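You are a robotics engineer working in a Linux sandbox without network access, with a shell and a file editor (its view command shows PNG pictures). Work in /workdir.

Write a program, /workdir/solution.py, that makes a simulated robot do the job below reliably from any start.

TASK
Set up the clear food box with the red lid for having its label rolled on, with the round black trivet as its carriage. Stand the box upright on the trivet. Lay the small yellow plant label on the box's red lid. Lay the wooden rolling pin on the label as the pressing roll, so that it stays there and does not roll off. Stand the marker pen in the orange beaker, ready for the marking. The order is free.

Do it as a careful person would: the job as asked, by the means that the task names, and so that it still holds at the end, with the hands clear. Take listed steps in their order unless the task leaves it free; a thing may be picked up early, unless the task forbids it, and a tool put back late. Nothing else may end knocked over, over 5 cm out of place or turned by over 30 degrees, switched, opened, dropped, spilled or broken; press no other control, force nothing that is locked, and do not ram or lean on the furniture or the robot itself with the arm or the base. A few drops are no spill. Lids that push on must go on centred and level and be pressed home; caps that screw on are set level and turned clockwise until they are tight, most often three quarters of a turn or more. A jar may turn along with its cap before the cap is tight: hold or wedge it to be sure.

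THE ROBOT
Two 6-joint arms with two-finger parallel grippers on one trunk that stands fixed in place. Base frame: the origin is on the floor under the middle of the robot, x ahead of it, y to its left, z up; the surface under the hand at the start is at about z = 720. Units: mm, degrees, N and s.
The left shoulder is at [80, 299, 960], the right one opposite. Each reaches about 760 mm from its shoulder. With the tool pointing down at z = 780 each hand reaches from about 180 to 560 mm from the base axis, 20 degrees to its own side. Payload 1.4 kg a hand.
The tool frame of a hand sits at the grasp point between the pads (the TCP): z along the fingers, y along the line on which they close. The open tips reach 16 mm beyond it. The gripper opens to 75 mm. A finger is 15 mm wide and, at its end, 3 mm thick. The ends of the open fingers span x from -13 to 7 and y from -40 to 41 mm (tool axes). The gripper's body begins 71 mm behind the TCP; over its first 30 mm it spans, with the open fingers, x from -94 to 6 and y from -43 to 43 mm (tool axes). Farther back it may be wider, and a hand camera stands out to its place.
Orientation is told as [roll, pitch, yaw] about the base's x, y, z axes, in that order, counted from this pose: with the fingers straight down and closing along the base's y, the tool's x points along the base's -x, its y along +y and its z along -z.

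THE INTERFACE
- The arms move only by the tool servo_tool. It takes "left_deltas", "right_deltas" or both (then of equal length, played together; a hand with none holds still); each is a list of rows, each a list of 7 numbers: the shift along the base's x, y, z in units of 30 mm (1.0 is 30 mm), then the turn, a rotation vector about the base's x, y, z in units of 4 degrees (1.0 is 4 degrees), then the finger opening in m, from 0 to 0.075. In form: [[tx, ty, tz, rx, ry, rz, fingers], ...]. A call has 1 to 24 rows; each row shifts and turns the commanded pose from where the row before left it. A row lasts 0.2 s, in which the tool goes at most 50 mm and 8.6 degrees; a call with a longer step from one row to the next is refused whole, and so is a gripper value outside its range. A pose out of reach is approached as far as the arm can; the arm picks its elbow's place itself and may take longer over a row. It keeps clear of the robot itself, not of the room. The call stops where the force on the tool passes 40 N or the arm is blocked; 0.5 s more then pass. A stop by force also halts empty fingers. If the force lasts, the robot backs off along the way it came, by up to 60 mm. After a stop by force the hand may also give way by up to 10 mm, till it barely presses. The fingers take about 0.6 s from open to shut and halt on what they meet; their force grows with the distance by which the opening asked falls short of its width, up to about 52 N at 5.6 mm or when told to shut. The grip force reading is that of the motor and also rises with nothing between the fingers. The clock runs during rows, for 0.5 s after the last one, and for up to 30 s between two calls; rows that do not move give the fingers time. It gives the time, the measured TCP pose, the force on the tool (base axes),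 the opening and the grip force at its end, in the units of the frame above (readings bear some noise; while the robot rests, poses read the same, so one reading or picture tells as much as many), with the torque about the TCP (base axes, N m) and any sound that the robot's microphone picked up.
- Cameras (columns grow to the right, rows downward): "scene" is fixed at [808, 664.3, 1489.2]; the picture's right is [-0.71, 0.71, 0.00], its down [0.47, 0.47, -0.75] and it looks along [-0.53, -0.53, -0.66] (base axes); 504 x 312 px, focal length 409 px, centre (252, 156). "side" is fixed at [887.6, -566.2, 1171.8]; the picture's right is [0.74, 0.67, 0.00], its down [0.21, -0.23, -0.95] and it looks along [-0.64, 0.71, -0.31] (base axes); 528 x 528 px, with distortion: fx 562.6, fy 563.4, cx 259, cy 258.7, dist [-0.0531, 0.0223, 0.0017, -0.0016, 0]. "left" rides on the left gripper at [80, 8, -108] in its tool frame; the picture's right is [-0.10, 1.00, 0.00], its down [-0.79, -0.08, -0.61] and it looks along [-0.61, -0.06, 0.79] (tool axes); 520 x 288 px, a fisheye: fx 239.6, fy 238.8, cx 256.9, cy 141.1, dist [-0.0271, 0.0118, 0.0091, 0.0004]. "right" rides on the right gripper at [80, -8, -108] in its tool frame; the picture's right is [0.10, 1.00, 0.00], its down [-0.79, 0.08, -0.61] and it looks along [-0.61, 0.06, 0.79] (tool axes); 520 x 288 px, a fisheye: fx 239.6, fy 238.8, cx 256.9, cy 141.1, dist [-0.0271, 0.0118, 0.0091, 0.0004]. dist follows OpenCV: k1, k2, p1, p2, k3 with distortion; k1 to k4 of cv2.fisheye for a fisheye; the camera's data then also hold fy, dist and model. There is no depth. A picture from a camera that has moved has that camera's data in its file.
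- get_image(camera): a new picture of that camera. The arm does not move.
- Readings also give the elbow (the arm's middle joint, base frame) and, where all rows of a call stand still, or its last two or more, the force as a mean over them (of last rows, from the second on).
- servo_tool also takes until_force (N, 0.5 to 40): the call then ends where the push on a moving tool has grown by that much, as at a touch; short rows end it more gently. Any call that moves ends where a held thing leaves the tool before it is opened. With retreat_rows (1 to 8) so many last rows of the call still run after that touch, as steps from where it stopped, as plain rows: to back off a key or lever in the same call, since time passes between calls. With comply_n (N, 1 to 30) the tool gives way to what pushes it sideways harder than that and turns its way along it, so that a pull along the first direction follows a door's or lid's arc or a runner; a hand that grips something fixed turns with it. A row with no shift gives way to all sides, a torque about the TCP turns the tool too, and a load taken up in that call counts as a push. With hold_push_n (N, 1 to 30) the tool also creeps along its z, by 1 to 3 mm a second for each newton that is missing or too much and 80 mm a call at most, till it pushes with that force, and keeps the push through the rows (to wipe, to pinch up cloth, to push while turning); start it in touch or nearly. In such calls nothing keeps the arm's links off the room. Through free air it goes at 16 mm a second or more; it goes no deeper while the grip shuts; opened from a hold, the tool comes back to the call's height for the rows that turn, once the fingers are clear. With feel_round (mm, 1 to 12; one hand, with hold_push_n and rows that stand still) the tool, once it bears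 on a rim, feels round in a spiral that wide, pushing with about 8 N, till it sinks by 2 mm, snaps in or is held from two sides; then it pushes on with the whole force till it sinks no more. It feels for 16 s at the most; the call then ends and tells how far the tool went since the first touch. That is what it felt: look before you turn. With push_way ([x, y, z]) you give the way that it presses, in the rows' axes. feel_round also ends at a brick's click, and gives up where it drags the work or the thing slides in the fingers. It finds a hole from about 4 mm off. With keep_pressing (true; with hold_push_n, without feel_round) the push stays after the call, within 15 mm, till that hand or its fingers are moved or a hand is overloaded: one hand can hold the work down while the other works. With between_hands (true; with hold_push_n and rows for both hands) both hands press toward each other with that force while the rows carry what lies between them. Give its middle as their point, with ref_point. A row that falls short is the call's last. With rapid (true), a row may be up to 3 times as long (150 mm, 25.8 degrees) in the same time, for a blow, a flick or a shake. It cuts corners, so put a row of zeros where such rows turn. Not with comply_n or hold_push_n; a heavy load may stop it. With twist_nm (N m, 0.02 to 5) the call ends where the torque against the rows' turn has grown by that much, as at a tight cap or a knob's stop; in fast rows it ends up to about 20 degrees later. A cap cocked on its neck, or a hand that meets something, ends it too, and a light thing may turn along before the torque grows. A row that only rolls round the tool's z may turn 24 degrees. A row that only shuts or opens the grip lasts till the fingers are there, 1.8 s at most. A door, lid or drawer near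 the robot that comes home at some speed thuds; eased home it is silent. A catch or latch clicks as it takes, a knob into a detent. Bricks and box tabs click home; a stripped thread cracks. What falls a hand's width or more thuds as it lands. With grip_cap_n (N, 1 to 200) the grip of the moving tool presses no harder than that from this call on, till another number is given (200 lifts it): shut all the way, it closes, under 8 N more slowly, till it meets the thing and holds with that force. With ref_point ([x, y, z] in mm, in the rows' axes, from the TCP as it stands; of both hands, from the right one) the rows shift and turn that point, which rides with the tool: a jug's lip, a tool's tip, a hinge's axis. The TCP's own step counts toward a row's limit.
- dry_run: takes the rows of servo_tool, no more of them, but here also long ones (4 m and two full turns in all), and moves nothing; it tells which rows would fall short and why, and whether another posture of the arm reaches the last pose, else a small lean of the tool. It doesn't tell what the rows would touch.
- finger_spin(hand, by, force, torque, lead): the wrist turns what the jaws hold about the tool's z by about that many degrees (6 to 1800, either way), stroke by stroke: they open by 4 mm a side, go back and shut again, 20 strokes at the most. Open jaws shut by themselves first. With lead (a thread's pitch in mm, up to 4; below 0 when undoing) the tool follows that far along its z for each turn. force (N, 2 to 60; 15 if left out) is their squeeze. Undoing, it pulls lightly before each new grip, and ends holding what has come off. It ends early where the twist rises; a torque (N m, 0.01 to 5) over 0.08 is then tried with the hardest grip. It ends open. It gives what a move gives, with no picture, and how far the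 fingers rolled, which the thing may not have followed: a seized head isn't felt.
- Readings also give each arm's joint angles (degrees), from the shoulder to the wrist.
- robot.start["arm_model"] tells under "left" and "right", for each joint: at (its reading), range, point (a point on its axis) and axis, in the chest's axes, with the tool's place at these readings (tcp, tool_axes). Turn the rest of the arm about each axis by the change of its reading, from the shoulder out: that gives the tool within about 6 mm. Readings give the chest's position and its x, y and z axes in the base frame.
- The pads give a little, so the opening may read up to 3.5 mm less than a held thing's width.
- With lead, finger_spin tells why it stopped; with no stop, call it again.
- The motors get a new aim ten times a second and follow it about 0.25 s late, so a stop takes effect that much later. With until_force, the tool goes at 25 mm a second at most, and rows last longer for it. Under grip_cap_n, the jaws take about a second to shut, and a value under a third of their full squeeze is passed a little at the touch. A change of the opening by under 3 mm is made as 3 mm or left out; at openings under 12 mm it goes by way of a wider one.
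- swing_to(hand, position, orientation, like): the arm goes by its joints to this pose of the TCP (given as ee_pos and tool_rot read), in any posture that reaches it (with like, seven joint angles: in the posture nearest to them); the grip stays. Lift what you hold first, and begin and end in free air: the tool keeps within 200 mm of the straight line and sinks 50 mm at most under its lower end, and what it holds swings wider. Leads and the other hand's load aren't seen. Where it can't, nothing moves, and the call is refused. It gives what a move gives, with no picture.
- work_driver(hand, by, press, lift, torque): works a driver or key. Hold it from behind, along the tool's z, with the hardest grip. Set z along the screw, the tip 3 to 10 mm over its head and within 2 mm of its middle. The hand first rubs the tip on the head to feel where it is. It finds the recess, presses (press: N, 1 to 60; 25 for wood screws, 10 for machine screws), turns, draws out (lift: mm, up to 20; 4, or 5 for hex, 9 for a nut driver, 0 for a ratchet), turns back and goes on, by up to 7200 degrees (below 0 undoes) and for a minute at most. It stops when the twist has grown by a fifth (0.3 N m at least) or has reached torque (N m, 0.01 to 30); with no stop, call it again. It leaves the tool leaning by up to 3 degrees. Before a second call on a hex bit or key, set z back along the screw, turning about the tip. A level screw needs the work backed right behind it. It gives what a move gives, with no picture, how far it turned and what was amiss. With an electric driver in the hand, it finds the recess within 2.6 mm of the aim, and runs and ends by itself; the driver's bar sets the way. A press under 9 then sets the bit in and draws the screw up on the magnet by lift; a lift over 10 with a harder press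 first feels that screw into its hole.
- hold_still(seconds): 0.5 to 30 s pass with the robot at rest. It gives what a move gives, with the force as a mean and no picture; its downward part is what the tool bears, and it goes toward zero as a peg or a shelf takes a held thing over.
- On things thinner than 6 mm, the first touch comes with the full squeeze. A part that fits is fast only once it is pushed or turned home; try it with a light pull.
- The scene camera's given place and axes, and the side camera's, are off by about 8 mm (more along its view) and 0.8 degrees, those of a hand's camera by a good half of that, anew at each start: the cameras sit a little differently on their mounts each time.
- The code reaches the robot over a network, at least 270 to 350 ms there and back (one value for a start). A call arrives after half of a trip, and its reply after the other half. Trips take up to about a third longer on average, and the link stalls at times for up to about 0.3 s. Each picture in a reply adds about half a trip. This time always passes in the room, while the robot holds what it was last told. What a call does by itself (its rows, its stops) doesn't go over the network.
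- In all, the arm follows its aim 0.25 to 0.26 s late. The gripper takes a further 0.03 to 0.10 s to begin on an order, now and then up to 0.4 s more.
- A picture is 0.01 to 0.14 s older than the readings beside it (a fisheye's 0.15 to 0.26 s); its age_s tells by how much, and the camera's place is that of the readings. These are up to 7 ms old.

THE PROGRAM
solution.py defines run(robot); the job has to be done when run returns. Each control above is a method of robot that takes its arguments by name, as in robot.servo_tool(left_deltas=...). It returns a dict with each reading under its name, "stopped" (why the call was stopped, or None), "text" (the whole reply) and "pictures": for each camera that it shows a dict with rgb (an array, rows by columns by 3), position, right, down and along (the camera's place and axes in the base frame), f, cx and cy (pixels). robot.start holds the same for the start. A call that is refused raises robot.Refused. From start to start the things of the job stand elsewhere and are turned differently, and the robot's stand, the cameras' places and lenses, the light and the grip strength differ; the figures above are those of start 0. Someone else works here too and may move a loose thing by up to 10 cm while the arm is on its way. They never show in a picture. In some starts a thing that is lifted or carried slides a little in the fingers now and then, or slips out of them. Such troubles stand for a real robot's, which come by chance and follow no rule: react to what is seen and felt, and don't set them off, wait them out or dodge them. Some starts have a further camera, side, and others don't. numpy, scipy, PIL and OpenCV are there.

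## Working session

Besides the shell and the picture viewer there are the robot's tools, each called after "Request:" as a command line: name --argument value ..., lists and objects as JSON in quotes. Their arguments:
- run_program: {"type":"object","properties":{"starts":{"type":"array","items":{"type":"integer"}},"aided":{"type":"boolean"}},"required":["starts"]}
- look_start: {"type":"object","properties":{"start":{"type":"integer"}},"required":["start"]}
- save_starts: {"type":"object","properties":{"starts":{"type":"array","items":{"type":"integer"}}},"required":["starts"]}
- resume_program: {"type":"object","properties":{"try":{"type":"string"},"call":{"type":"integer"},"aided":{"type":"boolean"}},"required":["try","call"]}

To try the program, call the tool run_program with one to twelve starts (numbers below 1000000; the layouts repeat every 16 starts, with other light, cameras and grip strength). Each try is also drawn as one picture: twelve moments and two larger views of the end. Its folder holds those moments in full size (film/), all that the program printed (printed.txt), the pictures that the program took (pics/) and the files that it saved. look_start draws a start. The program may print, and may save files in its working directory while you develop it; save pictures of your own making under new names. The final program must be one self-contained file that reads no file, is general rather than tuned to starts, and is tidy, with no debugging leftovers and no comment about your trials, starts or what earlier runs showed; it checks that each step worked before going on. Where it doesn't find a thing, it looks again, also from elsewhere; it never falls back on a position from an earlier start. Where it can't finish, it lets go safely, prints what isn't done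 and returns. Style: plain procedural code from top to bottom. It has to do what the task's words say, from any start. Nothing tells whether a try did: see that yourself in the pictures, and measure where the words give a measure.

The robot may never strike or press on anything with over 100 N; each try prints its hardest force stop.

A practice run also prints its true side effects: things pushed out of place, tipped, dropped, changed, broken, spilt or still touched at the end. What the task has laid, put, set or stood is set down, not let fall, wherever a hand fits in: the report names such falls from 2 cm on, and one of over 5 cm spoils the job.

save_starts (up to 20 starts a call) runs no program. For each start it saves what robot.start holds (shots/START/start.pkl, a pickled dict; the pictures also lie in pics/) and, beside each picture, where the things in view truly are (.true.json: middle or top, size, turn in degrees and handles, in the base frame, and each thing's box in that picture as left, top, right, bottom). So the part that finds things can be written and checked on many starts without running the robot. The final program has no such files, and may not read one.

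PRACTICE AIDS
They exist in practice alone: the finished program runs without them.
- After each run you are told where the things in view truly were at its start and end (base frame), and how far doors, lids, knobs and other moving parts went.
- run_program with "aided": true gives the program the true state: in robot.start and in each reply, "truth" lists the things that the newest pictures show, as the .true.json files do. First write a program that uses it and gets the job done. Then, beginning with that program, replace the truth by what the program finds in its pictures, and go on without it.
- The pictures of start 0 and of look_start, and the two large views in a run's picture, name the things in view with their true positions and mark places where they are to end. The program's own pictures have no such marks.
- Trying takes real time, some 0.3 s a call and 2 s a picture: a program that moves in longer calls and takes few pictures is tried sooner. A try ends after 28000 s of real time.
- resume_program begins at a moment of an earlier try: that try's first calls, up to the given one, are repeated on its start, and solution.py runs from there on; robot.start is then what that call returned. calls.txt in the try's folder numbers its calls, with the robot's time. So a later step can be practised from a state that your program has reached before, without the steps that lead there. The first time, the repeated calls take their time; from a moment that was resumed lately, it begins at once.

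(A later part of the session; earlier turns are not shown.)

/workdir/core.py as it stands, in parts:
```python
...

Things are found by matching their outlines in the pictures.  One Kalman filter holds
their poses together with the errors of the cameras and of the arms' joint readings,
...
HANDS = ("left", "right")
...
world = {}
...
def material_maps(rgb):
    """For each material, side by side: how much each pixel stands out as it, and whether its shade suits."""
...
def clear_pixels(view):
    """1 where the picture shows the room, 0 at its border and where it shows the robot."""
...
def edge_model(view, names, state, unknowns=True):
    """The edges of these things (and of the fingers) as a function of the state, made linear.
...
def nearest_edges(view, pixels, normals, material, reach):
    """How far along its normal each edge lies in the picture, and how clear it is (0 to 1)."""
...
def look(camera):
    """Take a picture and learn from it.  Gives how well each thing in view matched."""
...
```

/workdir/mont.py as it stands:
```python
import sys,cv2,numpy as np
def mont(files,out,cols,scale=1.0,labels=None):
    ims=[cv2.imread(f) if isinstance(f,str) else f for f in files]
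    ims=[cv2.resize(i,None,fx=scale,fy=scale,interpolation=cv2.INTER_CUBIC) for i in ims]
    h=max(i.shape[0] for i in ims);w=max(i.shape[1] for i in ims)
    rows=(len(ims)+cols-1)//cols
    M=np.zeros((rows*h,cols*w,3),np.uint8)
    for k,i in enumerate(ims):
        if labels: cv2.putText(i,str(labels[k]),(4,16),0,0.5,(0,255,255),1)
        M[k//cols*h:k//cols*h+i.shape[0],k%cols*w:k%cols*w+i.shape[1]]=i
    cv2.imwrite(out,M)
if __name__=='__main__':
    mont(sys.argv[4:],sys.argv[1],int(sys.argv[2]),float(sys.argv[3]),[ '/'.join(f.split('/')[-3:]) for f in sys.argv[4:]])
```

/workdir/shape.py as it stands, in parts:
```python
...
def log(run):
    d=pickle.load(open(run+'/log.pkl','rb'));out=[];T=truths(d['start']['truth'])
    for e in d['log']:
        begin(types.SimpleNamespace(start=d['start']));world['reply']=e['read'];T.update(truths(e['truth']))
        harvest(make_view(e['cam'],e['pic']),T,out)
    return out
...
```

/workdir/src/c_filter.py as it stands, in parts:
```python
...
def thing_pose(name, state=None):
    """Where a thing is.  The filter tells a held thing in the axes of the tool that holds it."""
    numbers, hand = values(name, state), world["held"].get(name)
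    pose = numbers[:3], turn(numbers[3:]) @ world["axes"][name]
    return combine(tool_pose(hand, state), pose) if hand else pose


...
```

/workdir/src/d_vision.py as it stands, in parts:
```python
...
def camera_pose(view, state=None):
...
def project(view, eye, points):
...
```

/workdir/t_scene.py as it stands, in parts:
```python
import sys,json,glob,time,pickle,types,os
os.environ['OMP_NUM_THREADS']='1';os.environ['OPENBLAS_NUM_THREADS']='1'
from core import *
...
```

```bash
cd /workdir && cat runs/006_start2/dev.txt | cut -c1-420; ls runs/006_start2 runs/006_start2/pics
```

```text
#1 t=3 travel<park  13 l [291.  380.4 990.9] F[ 2.1 -0.4  1.4] gap 74.9 g0  
      text: ["left joints allow a turn about the tool's z of: [80.0, -170.0]"]
#2 t=6 travel<park  8 r [ 289.2 -380.3  989.8] F[ 3.5 -1.7  2.2] gap 74.9 g0  
      text: ["right joints allow a turn about the tool's z of: [170.0, -80.0]"]
#3 look scene 9.6s box:0.84[-3 12 1] trivet:0.95[-2 9 0] beaker:0.97[ 2 11 -1] label:0.91[ 0 10 0] pen:0.02[-7 16 0] pin:0.84[-3 11 0]
#4 look side 1.0s box:0.81[-1 12 1] trivet:0.82[-1 11 0] beaker:0.82[ 2 13 -1] label:1.00[ 0 11 0] pen:0.75[-5 7 0] pin:0.73[-2 13 0]
#5 look left 0.5s box:0.54[0 3 0] trivet:0.28[-1 1 0] beaker:0.63[-1 3 -1] label:0.21[-1 3 0] pen:0.91[-4 -1 0] pin:0.90[-1 2 0]
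#6 look right 1.0s box:0.41[-20 12  0] beaker:0.96[-2 4 -1] pen:0.46[18 27 0] pin:0.88[-1 2 0]
left [(np.float64(-0.26), (0, 55, 0)), (np.float64(-0.36), (0, 55, -10)), (np.float64(-0.21), (0, 55, 10)), (np.float64(-0.63), (0, 55, -20)), (np.float64(-0.14), (0, 55, 20)), (np.float64(0.07), (0, 45, 0)), (np.float64(-0.17), (0, 45, -10)), (np.float64(0.3), (0, 45, 10)), (np.float64(-0.46), (0, 45, -20)), (np.float64(0.75), (0, 45, 20)), (-9, (180, -15, 0)), (-9, (180, -15, -10)), (-9, (180, -15, 10)), (-9, (180,
right [(np.float64(0.18), (0, 55, 0)), (np.float64(0.08), (0, 55, -10)), (np.float64(0.3), (0, 55, 10)), (np.float64(-0.02), (0, 55, -20)), (-9, (0, 55, 20)), (np.float64(0.6), (0, 45, 0)), (np.float64(0.55), (0, 45, -10)), (np.float64(0.61), (0, 45, 10)), (np.float64(0.51), (0, 45, -20)), (-9, (0, 45, 20)), (np.float64(0.53), (180, -15, 0)), (np.float64(0.58), (180, -15, -10)), (np.float64(0.5), (180, -15, 10)), (-9
#7 t=26 travel  24 l [441.    6.2 857.4] F[ 0.6 -0.5  1.9] gap 49.9 g0  
      text: ["left joints allow a turn about the tool's z of: [60.0, -180.0]"]
#8 t=27 travel  3 l [437.5  -1.7 855.5] F[0.1 0.4 1.9] gap 49.9 g0  
      text: ["left joints allow a turn about the tool's z of: [60.0, -180.0]"]
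True
#9 look left 0.5s box:0.75[ 0 13 0] trivet:0.61[1 3 0] pin:0.72[2 4 0]
False
#10 look right 1.5s box:0.51[ 5 -1 0] trivet:0.07[2 3 0] pin:0.66[3 4 0]
#11 look scene 1.3s box:0.84[4 5 0] trivet:0.82[2 3 0] beaker:0.99[ 1 6 -1] label:0.90[1 5 0] pen:0.81[2 5 0] pin:0.76[3 4 0]
#12 t=37 glide  24 l [456.2 -35.5 830.6] F[-6.1  4.4  1.9] gap 49.9 g0 | r [ 422.1 -336.6  882.7] F[-7.4  1.5  0. ] gap 49.9 g0  
      text: ["left joints allow a turn about the tool's z of: [60.0, -170.0]", "right joints allow a turn about the tool's z of: [90.0, -150.0]"]
#13 t=42 glide  21 l [474.7 -61.1 814. ] F[-3.8  2.2  1.2] gap 49.9 g0 | r [ 522.8 -304.   802.8] F[-6.8  2.3  0.1] gap 49.9 g0  
      text: ["left joints allow a turn about the tool's z of: [60.0, -170.0]", "right joints allow a turn about the tool's z of: [40.0, -30.0]"]
#14 look left 0.6s box:0.56[2 6 0] trivet:0.52[1 4 0] pin:0.61[2 4 0]
#15 look right 0.4s box:0.19[2 6 0]
#16 t=46 glide  6 l [482.9 -94.3 784.1] F[-3.1  2.8  1.1] gap 49.9 g0 | r [ 496.  -278.2  747.3] F[-0.5 -0.1  1.1] gap 49.9 g0  
      text: ["left joints allow a turn about the tool's z of: [70.0, -170.0]", "right joints allow a turn about the tool's z of: [40.0, -200.0]"]
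#17 t=48 glide<settle  2 l [483.  -95.8 785.2] F[-1.9  2.6  1.5] gap 49.9 g0 | r [ 495.6 -276.1  747.2] F[ 1.1 -1.2 -0.2] gap 49.9 g0  
      text: ["left joints allow a turn about the tool's z of: [70.0, -170.0]", "right joints allow a turn about the tool's z of: [40.0, -200.0]"]
#18 t=49 glide<settle  2 l [484.  -97.3 786.1] F[ 2.  -0.5  1. ] gap 49.9 g0 | r [ 494.2 -274.1  747.5] F[ 5.2 -1.8 -1.9] gap 49.9 g0  
      text: ["left joints allow a turn about the tool's z of: [70.0, -170.0]", "right joints allow a turn about the tool's z of: [40.0, -200.0]"]
#19 t=50 glide<settle  2 l [481.8 -96.  782.9] F[-0.7  0.   2.1] gap 49.9 g0 | r [ 491.6 -274.   748.2] F[-7.   1.8  0.1] gap 49.9 g0  
      text: ["left joints allow a turn about the tool's z of: [70.0, -170.0]", "right joints allow a turn about the tool's z of: [40.0, -200.0]"]
#20 look left 1.2s box:0.57[ 3 48 1] trivet:0.32[0 4 0] pin:0.36[2 4 0]
#21 look right 0.2s box:0.03[ 3 48 1]
#22 t=55 glide  7 l [455.1 -60.5 771.5] F[ 4.1 -3.1 -1.8] gap 49.9 g0 | r [ 559.4 -233.9  765.2] F[-13.3  -1.4   4.3] gap 49.9 g0  
      text: ['right hand out of reach, approached as far as the arm can: row 6 (row 6: joint 4 at its end (1 is at the shoulder); short by 5.0 mm and 1.0 degrees)', "left joints allow a turn about the tool's z of: [80.0, -150.0]", "right joints allow a turn about the tool's z of: [50.0, 0.0]"]
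#23 t=56 glide<settle  6 l [455.4 -61.2 777.2] F[ 3.7 -2.5 -2. ] gap 49.9 g0 | r [ 553.1 -230.8  748.6] F[-17.2  -1.4   1.5] gap 49.9 g0  
      text: ['right hand out of reach, approached as far as the arm can: row 2 (row 2: joint 4 at its end (1 is at the shoulder); short by 6.0 mm and 2.0 degrees)', "left joints allow a turn about the tool's z of: [80.0, -150.0]", "right joints allow a turn about the tool's z of: [50.0, 0.0]"]
#24 t=57 glide<settle  6 l [456.3 -61.3 779.6] F[ 3.5 -3.4 -2.9] gap 49.9 g0 | r [ 542.1 -226.   743.5] F[ 3.3 -3.1 -0.2] gap 49.9 g1  
      text: ['right hand out of reach, approached as far as the arm can: row 2 (row 2: joint 4 at its end (1 is at the shoulder); short by 4.0 mm and 2.0 degrees)', "left joints allow a turn about the tool's z of: [80.0, -150.0]", "right joints allow a turn about the tool's z of: [50.0, 0.0]"]
#25 t=58 glide<settle  5 l [456.9 -62.5 783.1] F[ 2.2 -2.2 -2.9] gap 49.9 g0 | r [ 528.5 -223.3  744.6] F[ 4.8 -2.7 -1.1] gap 49.9 g0  
      text: ['right hand out of reach, approached as far as the arm can: row 2 (row 2: joint 4 at its end (1 is at the shoulder); short by 7.0 mm and 3.0 degrees)', "left joints allow a turn about the tool's z of: [80.0, -150.0]", "right joints allow a turn about the tool's z of: [50.0, 0.0]"]
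#26 look scene 0.9s box:0.63[ 2 8 -1] trivet:0.94[0 3 0] beaker:0.96[-1 7 -1] label:0.91[-1 6 0] pen:0.81[0 6 0] pin:0.40[2 4 0]
#27 look side 0.9s box:0.50[ 2 8 -1] trivet:0.69[-1 3 0] beaker:0.83[-1 7 -1] label:1.00[-1 5 0] pen:0.76[0 6 0] pin:0.59[2 4 0]
#28 look left 0.8s box:0.53[ 6 34 -2] trivet:0.55[-1 3 0] pin:0.45[2 4 0]
#29 look right 0.4s box:0.00[ 9 13 -2]
#30 t=65 _run_code {'between_hands': True, 'hold_push_n': 8, 'ref_point': [-11.682241501337899, 95.06529670201832, 8.771136358998547], 'keep_pressing': True} 5 l [461.5 -61.1 780.2] F[-4.   6.6  1.6] gap 49.9 g1 | r [ 507.7 -216.3  746.6] F[10.1 -5.1 -2.6] gap 49.9 g0  
      text: ["left joints allow a turn about the tool's z of: [80.0, -150.0]", "right joints allow a turn about the tool's z of: [40.0, -10.0]"]
#31 look scene 0.6s box:0.27[-6 -4 -4] trivet:0.92[0 3 0] beaker:0.96[-1 7 -1] label:0.91[-1 5 0] pen:0.75[0 6 0] pin:0.33[2 4 0]
#32 look side 1.4s box:0.72[ 7 9 -6] trivet:0.62[0 3 0] beaker:0.83[-2 7 -1] label:1.00[-1 5 0] pen:0.75[0 5 0] pin:0.59[1 4 0]
#33 t=70 _run_code {'between_hands': True, 'hold_push_n': 8, 'ref_point': [-11.682241501337899, 95.06529670201832, 8.771136358998547], 'keep_pressing': True} 7 l [473.4 -59.4 789.5] F[-1.9 10.   0.2] gap 50.3 g1 | r [ 495.5 -210.8  766.9] F[ 5.6 -8.  -4.5] gap 50.3 g1  
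      text: ["left joints allow a turn about the tool's z of: [80.0, -150.0]", "right joints allow a turn about the tool's z of: [40.0, -10.0]", 'heard: pop']
#34 look scene 0.6s box:0.22[ 6  6 -20] trivet:0.89[0 2 0] beaker:0.96[-2 7 -1] label:0.91[-1 5 0] pen:0.77[0 5 0]
#35 look side 1.6s box:0.35[-13 -1 -24] trivet:0.65[-1 3 0] beaker:0.83[-2 7 -1] label:1.00[-1 5 0] pen:0.75[0 5 0] pin:0.51[1 4 0]
#36 t=77 _run_code {'between_hands': True, 'hold_push_n': 8, 'ref_point': [-11.682241501337899, 95.06529670201832, 8.771136358998547], 'keep_pressing': True} 14 l [459.9  88.7 794.5] F[3.1 8.2 0.7] gap 50.3 g2 | r [462.6 -56.9 783.1] F[ -4.5 -14.1   0.2] gap 50.3 g2  
      text: ["left joints allow a turn about the tool's z of: [70.0, -160.0]", "right joints allow a turn about the tool's z of: [20.0, -20.0]"]
#37 look scene 0.8s box:LOST trivet:0.71[-1 3 0] beaker:0.96[-2 7 -1] label:0.90[-1 5 0] pen:0.68[0 5 0] pin:0.26[1 4 0]
#38 look side 2.8s box:0.82[ -3  5 -14] trivet:0.72[-3 4 0] beaker:0.83[-2 7 -1] label:1.00[-1 5 0] pen:0.75[0 5 0] pin:0.12[1 4 0]
#39 t=83 _run_code {'between_hands': True, 'hold_push_n': 8, 'ref_point': [-11.682241501337899, 95.06529670201832, 8.771136358998547], 'keep_pressing': True} 6 l [464.9  86.9 791.8] F[-2.1 12.9  9.2] gap 50.7 g4 | r [465.1 -57.6 776.6] F[ -2.  -13.3   4.8] gap 50.7 g5  
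      text: ["left joints allow a turn about the tool's z of: [70.0, -160.0]", "right joints allow a turn about the tool's z of: [20.0, -30.0]"]
#40 look scene 0.6s box:0.26[ -6  5 -11] trivet:0.75[-2 4 0] beaker:0.96[-2 7 -1] label:0.90[-1 5 0] pen:0.72[-1 5 0] pin:0.26[1 4 0]
#41 look side 1.4s box:0.80[ 1  3 -11] trivet:0.65[-2 4 0] beaker:0.81[-2 7 -1] label:1.00[-1 5 0] pen:0.74[-1 5 0] pin:0.09[1 4 0]
#42 t=88 glide  3 l [461.   86.5 791.9] F[4.  4.8 0.2] gap 50.3 g3 | r [465.5 -60.2 768.2] F[-10.4 -12.1   1.1] gap 50.3 g3  
      text: ["left joints allow a turn about the tool's z of: [70.0, -160.0]", "right joints allow a turn about the tool's z of: [20.0, -20.0]"]
#43 t=90 glide  8 l [421.1 105.4 785.6] F[0.6 0.2 1.1] gap 49.9 g0 | r [510.1 -51.4 783.1] F[ 3.1  1.9 -1.6] gap 49.9 g0 STOP stopped in row 3 (left hand): the held thing left the tool; the commanded pose is now the measured one 
      text: ["left joints allow a turn about the tool's z of: [70.0, -170.0]", "right joints allow a turn about the tool's z of: [20.0, -10.0]", 'stopped in row 3 (left hand): the held thing left the tool; the commanded pose is now the measured one']
#44 look scene 0.9s box:0.04[ 6 -14 -3] trivet:0.63[-2 4 0] beaker:0.96[-2 7 -1] label:0.90[-1 5 0] pen:0.61[-1 5 0] pin:0.37[1 4 0]
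#45 look side 1.3s box:0.86[ 1 3 -3] trivet:0.72[-2 3 0] beaker:0.82[-2 7 -1] label:1.00[-1 5 0] pen:0.74[-1 5 0] pin:0.34[0 4 0]
#46 look left 1.2s box:0.51[ 1 0 -3] trivet:0.58[-2 3 0] label:0.56[-2 5 0] pin:0.42[0 4 0]
#47 look right 1.3s box:0.24[ 1 1 -3] trivet:0.12[-2 3 0] pin:0.71[-16 -19  0]
cpu 35.933723912
runs/006_start2:
calls.txt
dev.txt
film
film.png
log.pkl
pics
printed.txt
solution.py

runs/006_start2/pics:
000_left.json
000_left.png
000_right.json
000_right.png
000_scene.json
000_scene.png
000_side.json
000_side.png
004_scene.json
004_scene.png
005_side.json
005_side.png
007_left.json
007_left.png
008_right.json
008_right.png
012_left.json
012_left.png
013_right.json
013_right.png
014_scene.json
014_scene.png
019_left.json
019_left.png
020_right.json
020_right.png
026_left.json
026_left.png
027_right.json
027_right.png
033_scene.json
033_scene.png
034_side.json
034_side.png
035_left.json
035_left.png
036_right.json
036_right.png
039_scene.json
039_scene.png
040_side.json
040_side.png
042_scene.json
042_scene.png
043_side.json
043_side.png
046_scene.json
046_scene.png
047_side.json
047_side.png
050_scene.json
050_scene.png
051_side.json
051_side.png
055_scene.json
055_scene.png
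056_side.json
056_side.png
057_left.json
057_left.png
058_right.json
058_right.png
```

```bash
cd /workdir && cat > show.py <<'E'
"""python3 show.py run [cams|all|#n,...] [scale] [cols] [redo]: model edges over the logged pictures"""
import sys,os,pickle,types,glob
os.environ['OMP_NUM_THREADS']='1';os.environ['OPENBLAS_NUM_THREADS']='1'
import core
from core import *
from mont import mont
np.set_printoptions(precision=1,suppress=True,linewidth=200)
def load(run):
    if not os.path.isdir(run): run=sorted(glob.glob(f'/workdir/runs/{run}*'))[0]
    return pickle.load(open(run+'/log.pkl','rb'))
def restore(e,which):
    world.clear();world.update(copy.deepcopy(e[which]))
    world['robot']=types.SimpleNamespace(get_image=lambda camera:{'pictures':{camera:e['pic']}})
def view_of(e):
    v={"camera":e['cam'],"picture":e['pic'],"maps":material_maps(e['pic']['rgb'])};v['clear']=clear_pixels(v);return v
def draw(e,scale=2,gain=True):
    v=view_of(e);rgb=e['pic']['rgb'][...,::-1]
    if gain: rgb=(255*(rgb/255.)**0.7).astype(np.uint8)
    img=cv2.resize(rgb,None,fx=scale,fy=scale,interpolation=cv2.INTER_CUBIC)
    names=sorted(set(world['axes'])-world['lost'])+['fingers']*(e['cam'] in HANDS)
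    if names:
        px,nr,mat,own,shown,_=edge_model(v,names,world['state'],False)
        off,cl=nearest_edges(v,px,nr,mat,2)
        for p,s,o,c in zip(px,shown,off,cl):
            if np.abs(p).max()<3000:
                col=(255,128,0) if not s else (0,255,0) if c>.5 and abs(o)<1.3 else (0,255,255) if c>.15 and abs(o)<1.3 else (255,0,255)
                cv2.circle(img,tuple(np.round(((p+.5)*scale-.5)*16).astype(int).tolist()),20,col,-1,cv2.LINE_AA,4)
    return img
if __name__=='__main__':
    L=load(sys.argv[1]);sel=sys.argv[2].split(',');scale=float(sys.argv[3]);ims=[];lab=[]
    for e in L:
        if e['cam'] in sel or str(e['n']) in sel or sel==['all']:
            if len(sys.argv)>5 and sys.argv[5]=='redo': restore(e,'before');out=look(e['cam'],*e['args'][0],**e['args'][1])
            else: restore(e,'after');out=e['out']
            ims.append(draw(e,scale));lab.append(f"#{e['n']} {e['cam']} "+' '.join(f'{k}:{x:.2f}' for k,x in out.items() if x))
    mont(ims,'/workdir/v/show.png',int(sys.argv[4]),1,lab)
E
python3 show.py 006 5,6,9,10,14,20 1.7 2
```

```text
(no output)
```

View /workdir/v/show.png

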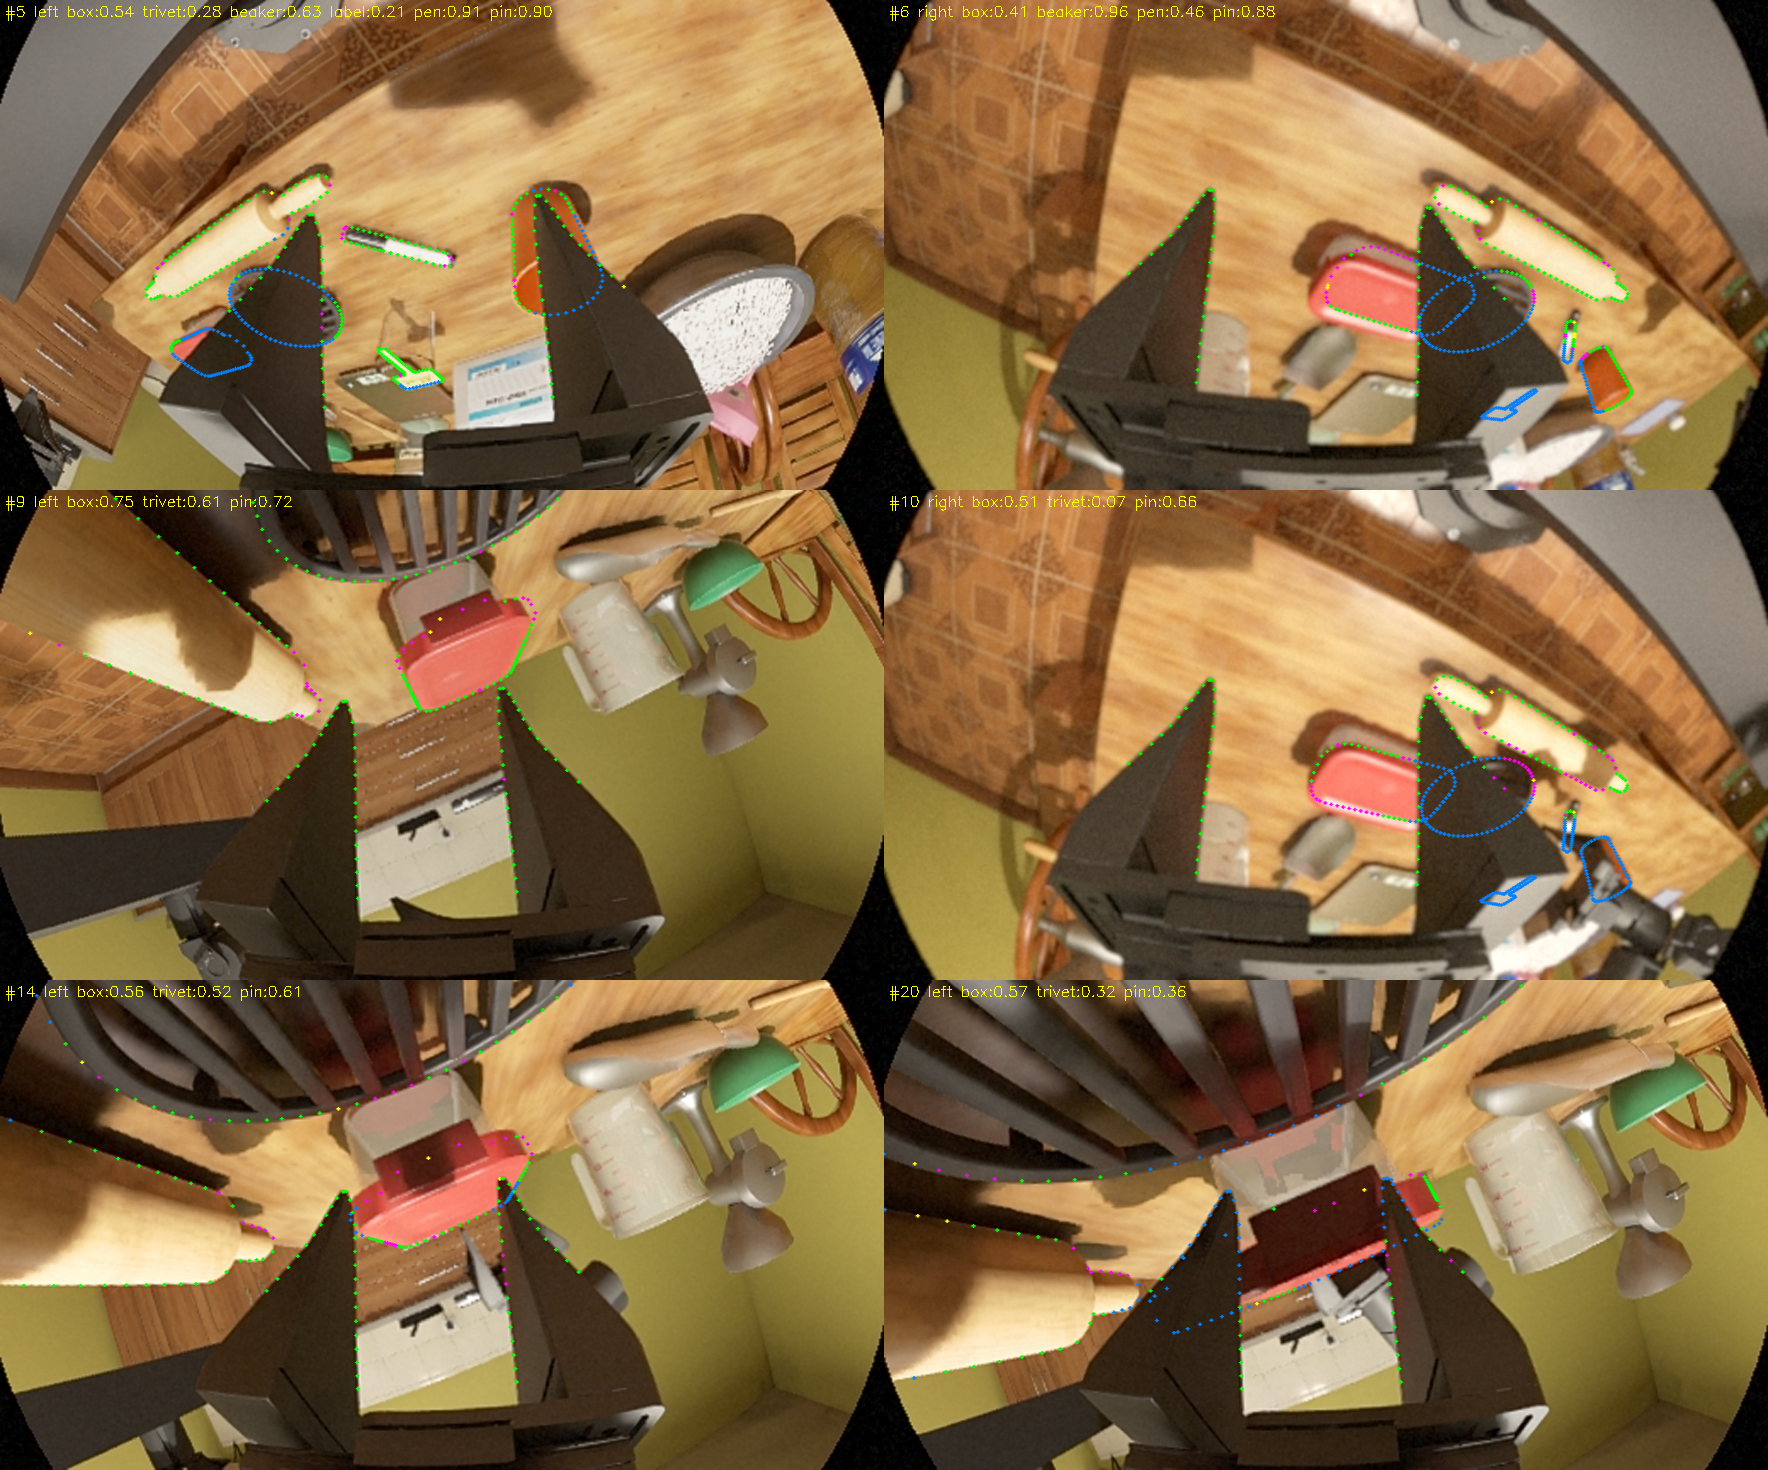

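```bash
cd /workdir && python3 - <<'E'
from show import *
L=load('006');ims=[]
for e in L:
    if e['n'] in (9,14,46):
        im=(255*(e['pic']['rgb'][...,::-1]/255.)**.7).astype(np.uint8);ims.append(cv2.resize(im[20:180,180:340],None,fx=4,fy=4,interpolation=cv2.INTER_CUBIC))
for e in L:
    if e['n'] in (4,27,45):
        restore(e,'after');v=view_of(e);c=project(v,camera_pose(v),thing_pose('box')[0]).astype(int)
        im=(255*(e['pic']['rgb'][...,::-1]/255.)**.7).astype(np.uint8);ims.append(cv2.resize(im[c[1]-70:c[1]+90,max(c[0]-80,0):c[0]+80],None,fx=4,fy=4,interpolation=cv2.INTER_CUBIC))
mont(ims,'v/a.png',3)
E
```

```text
(no output)
```

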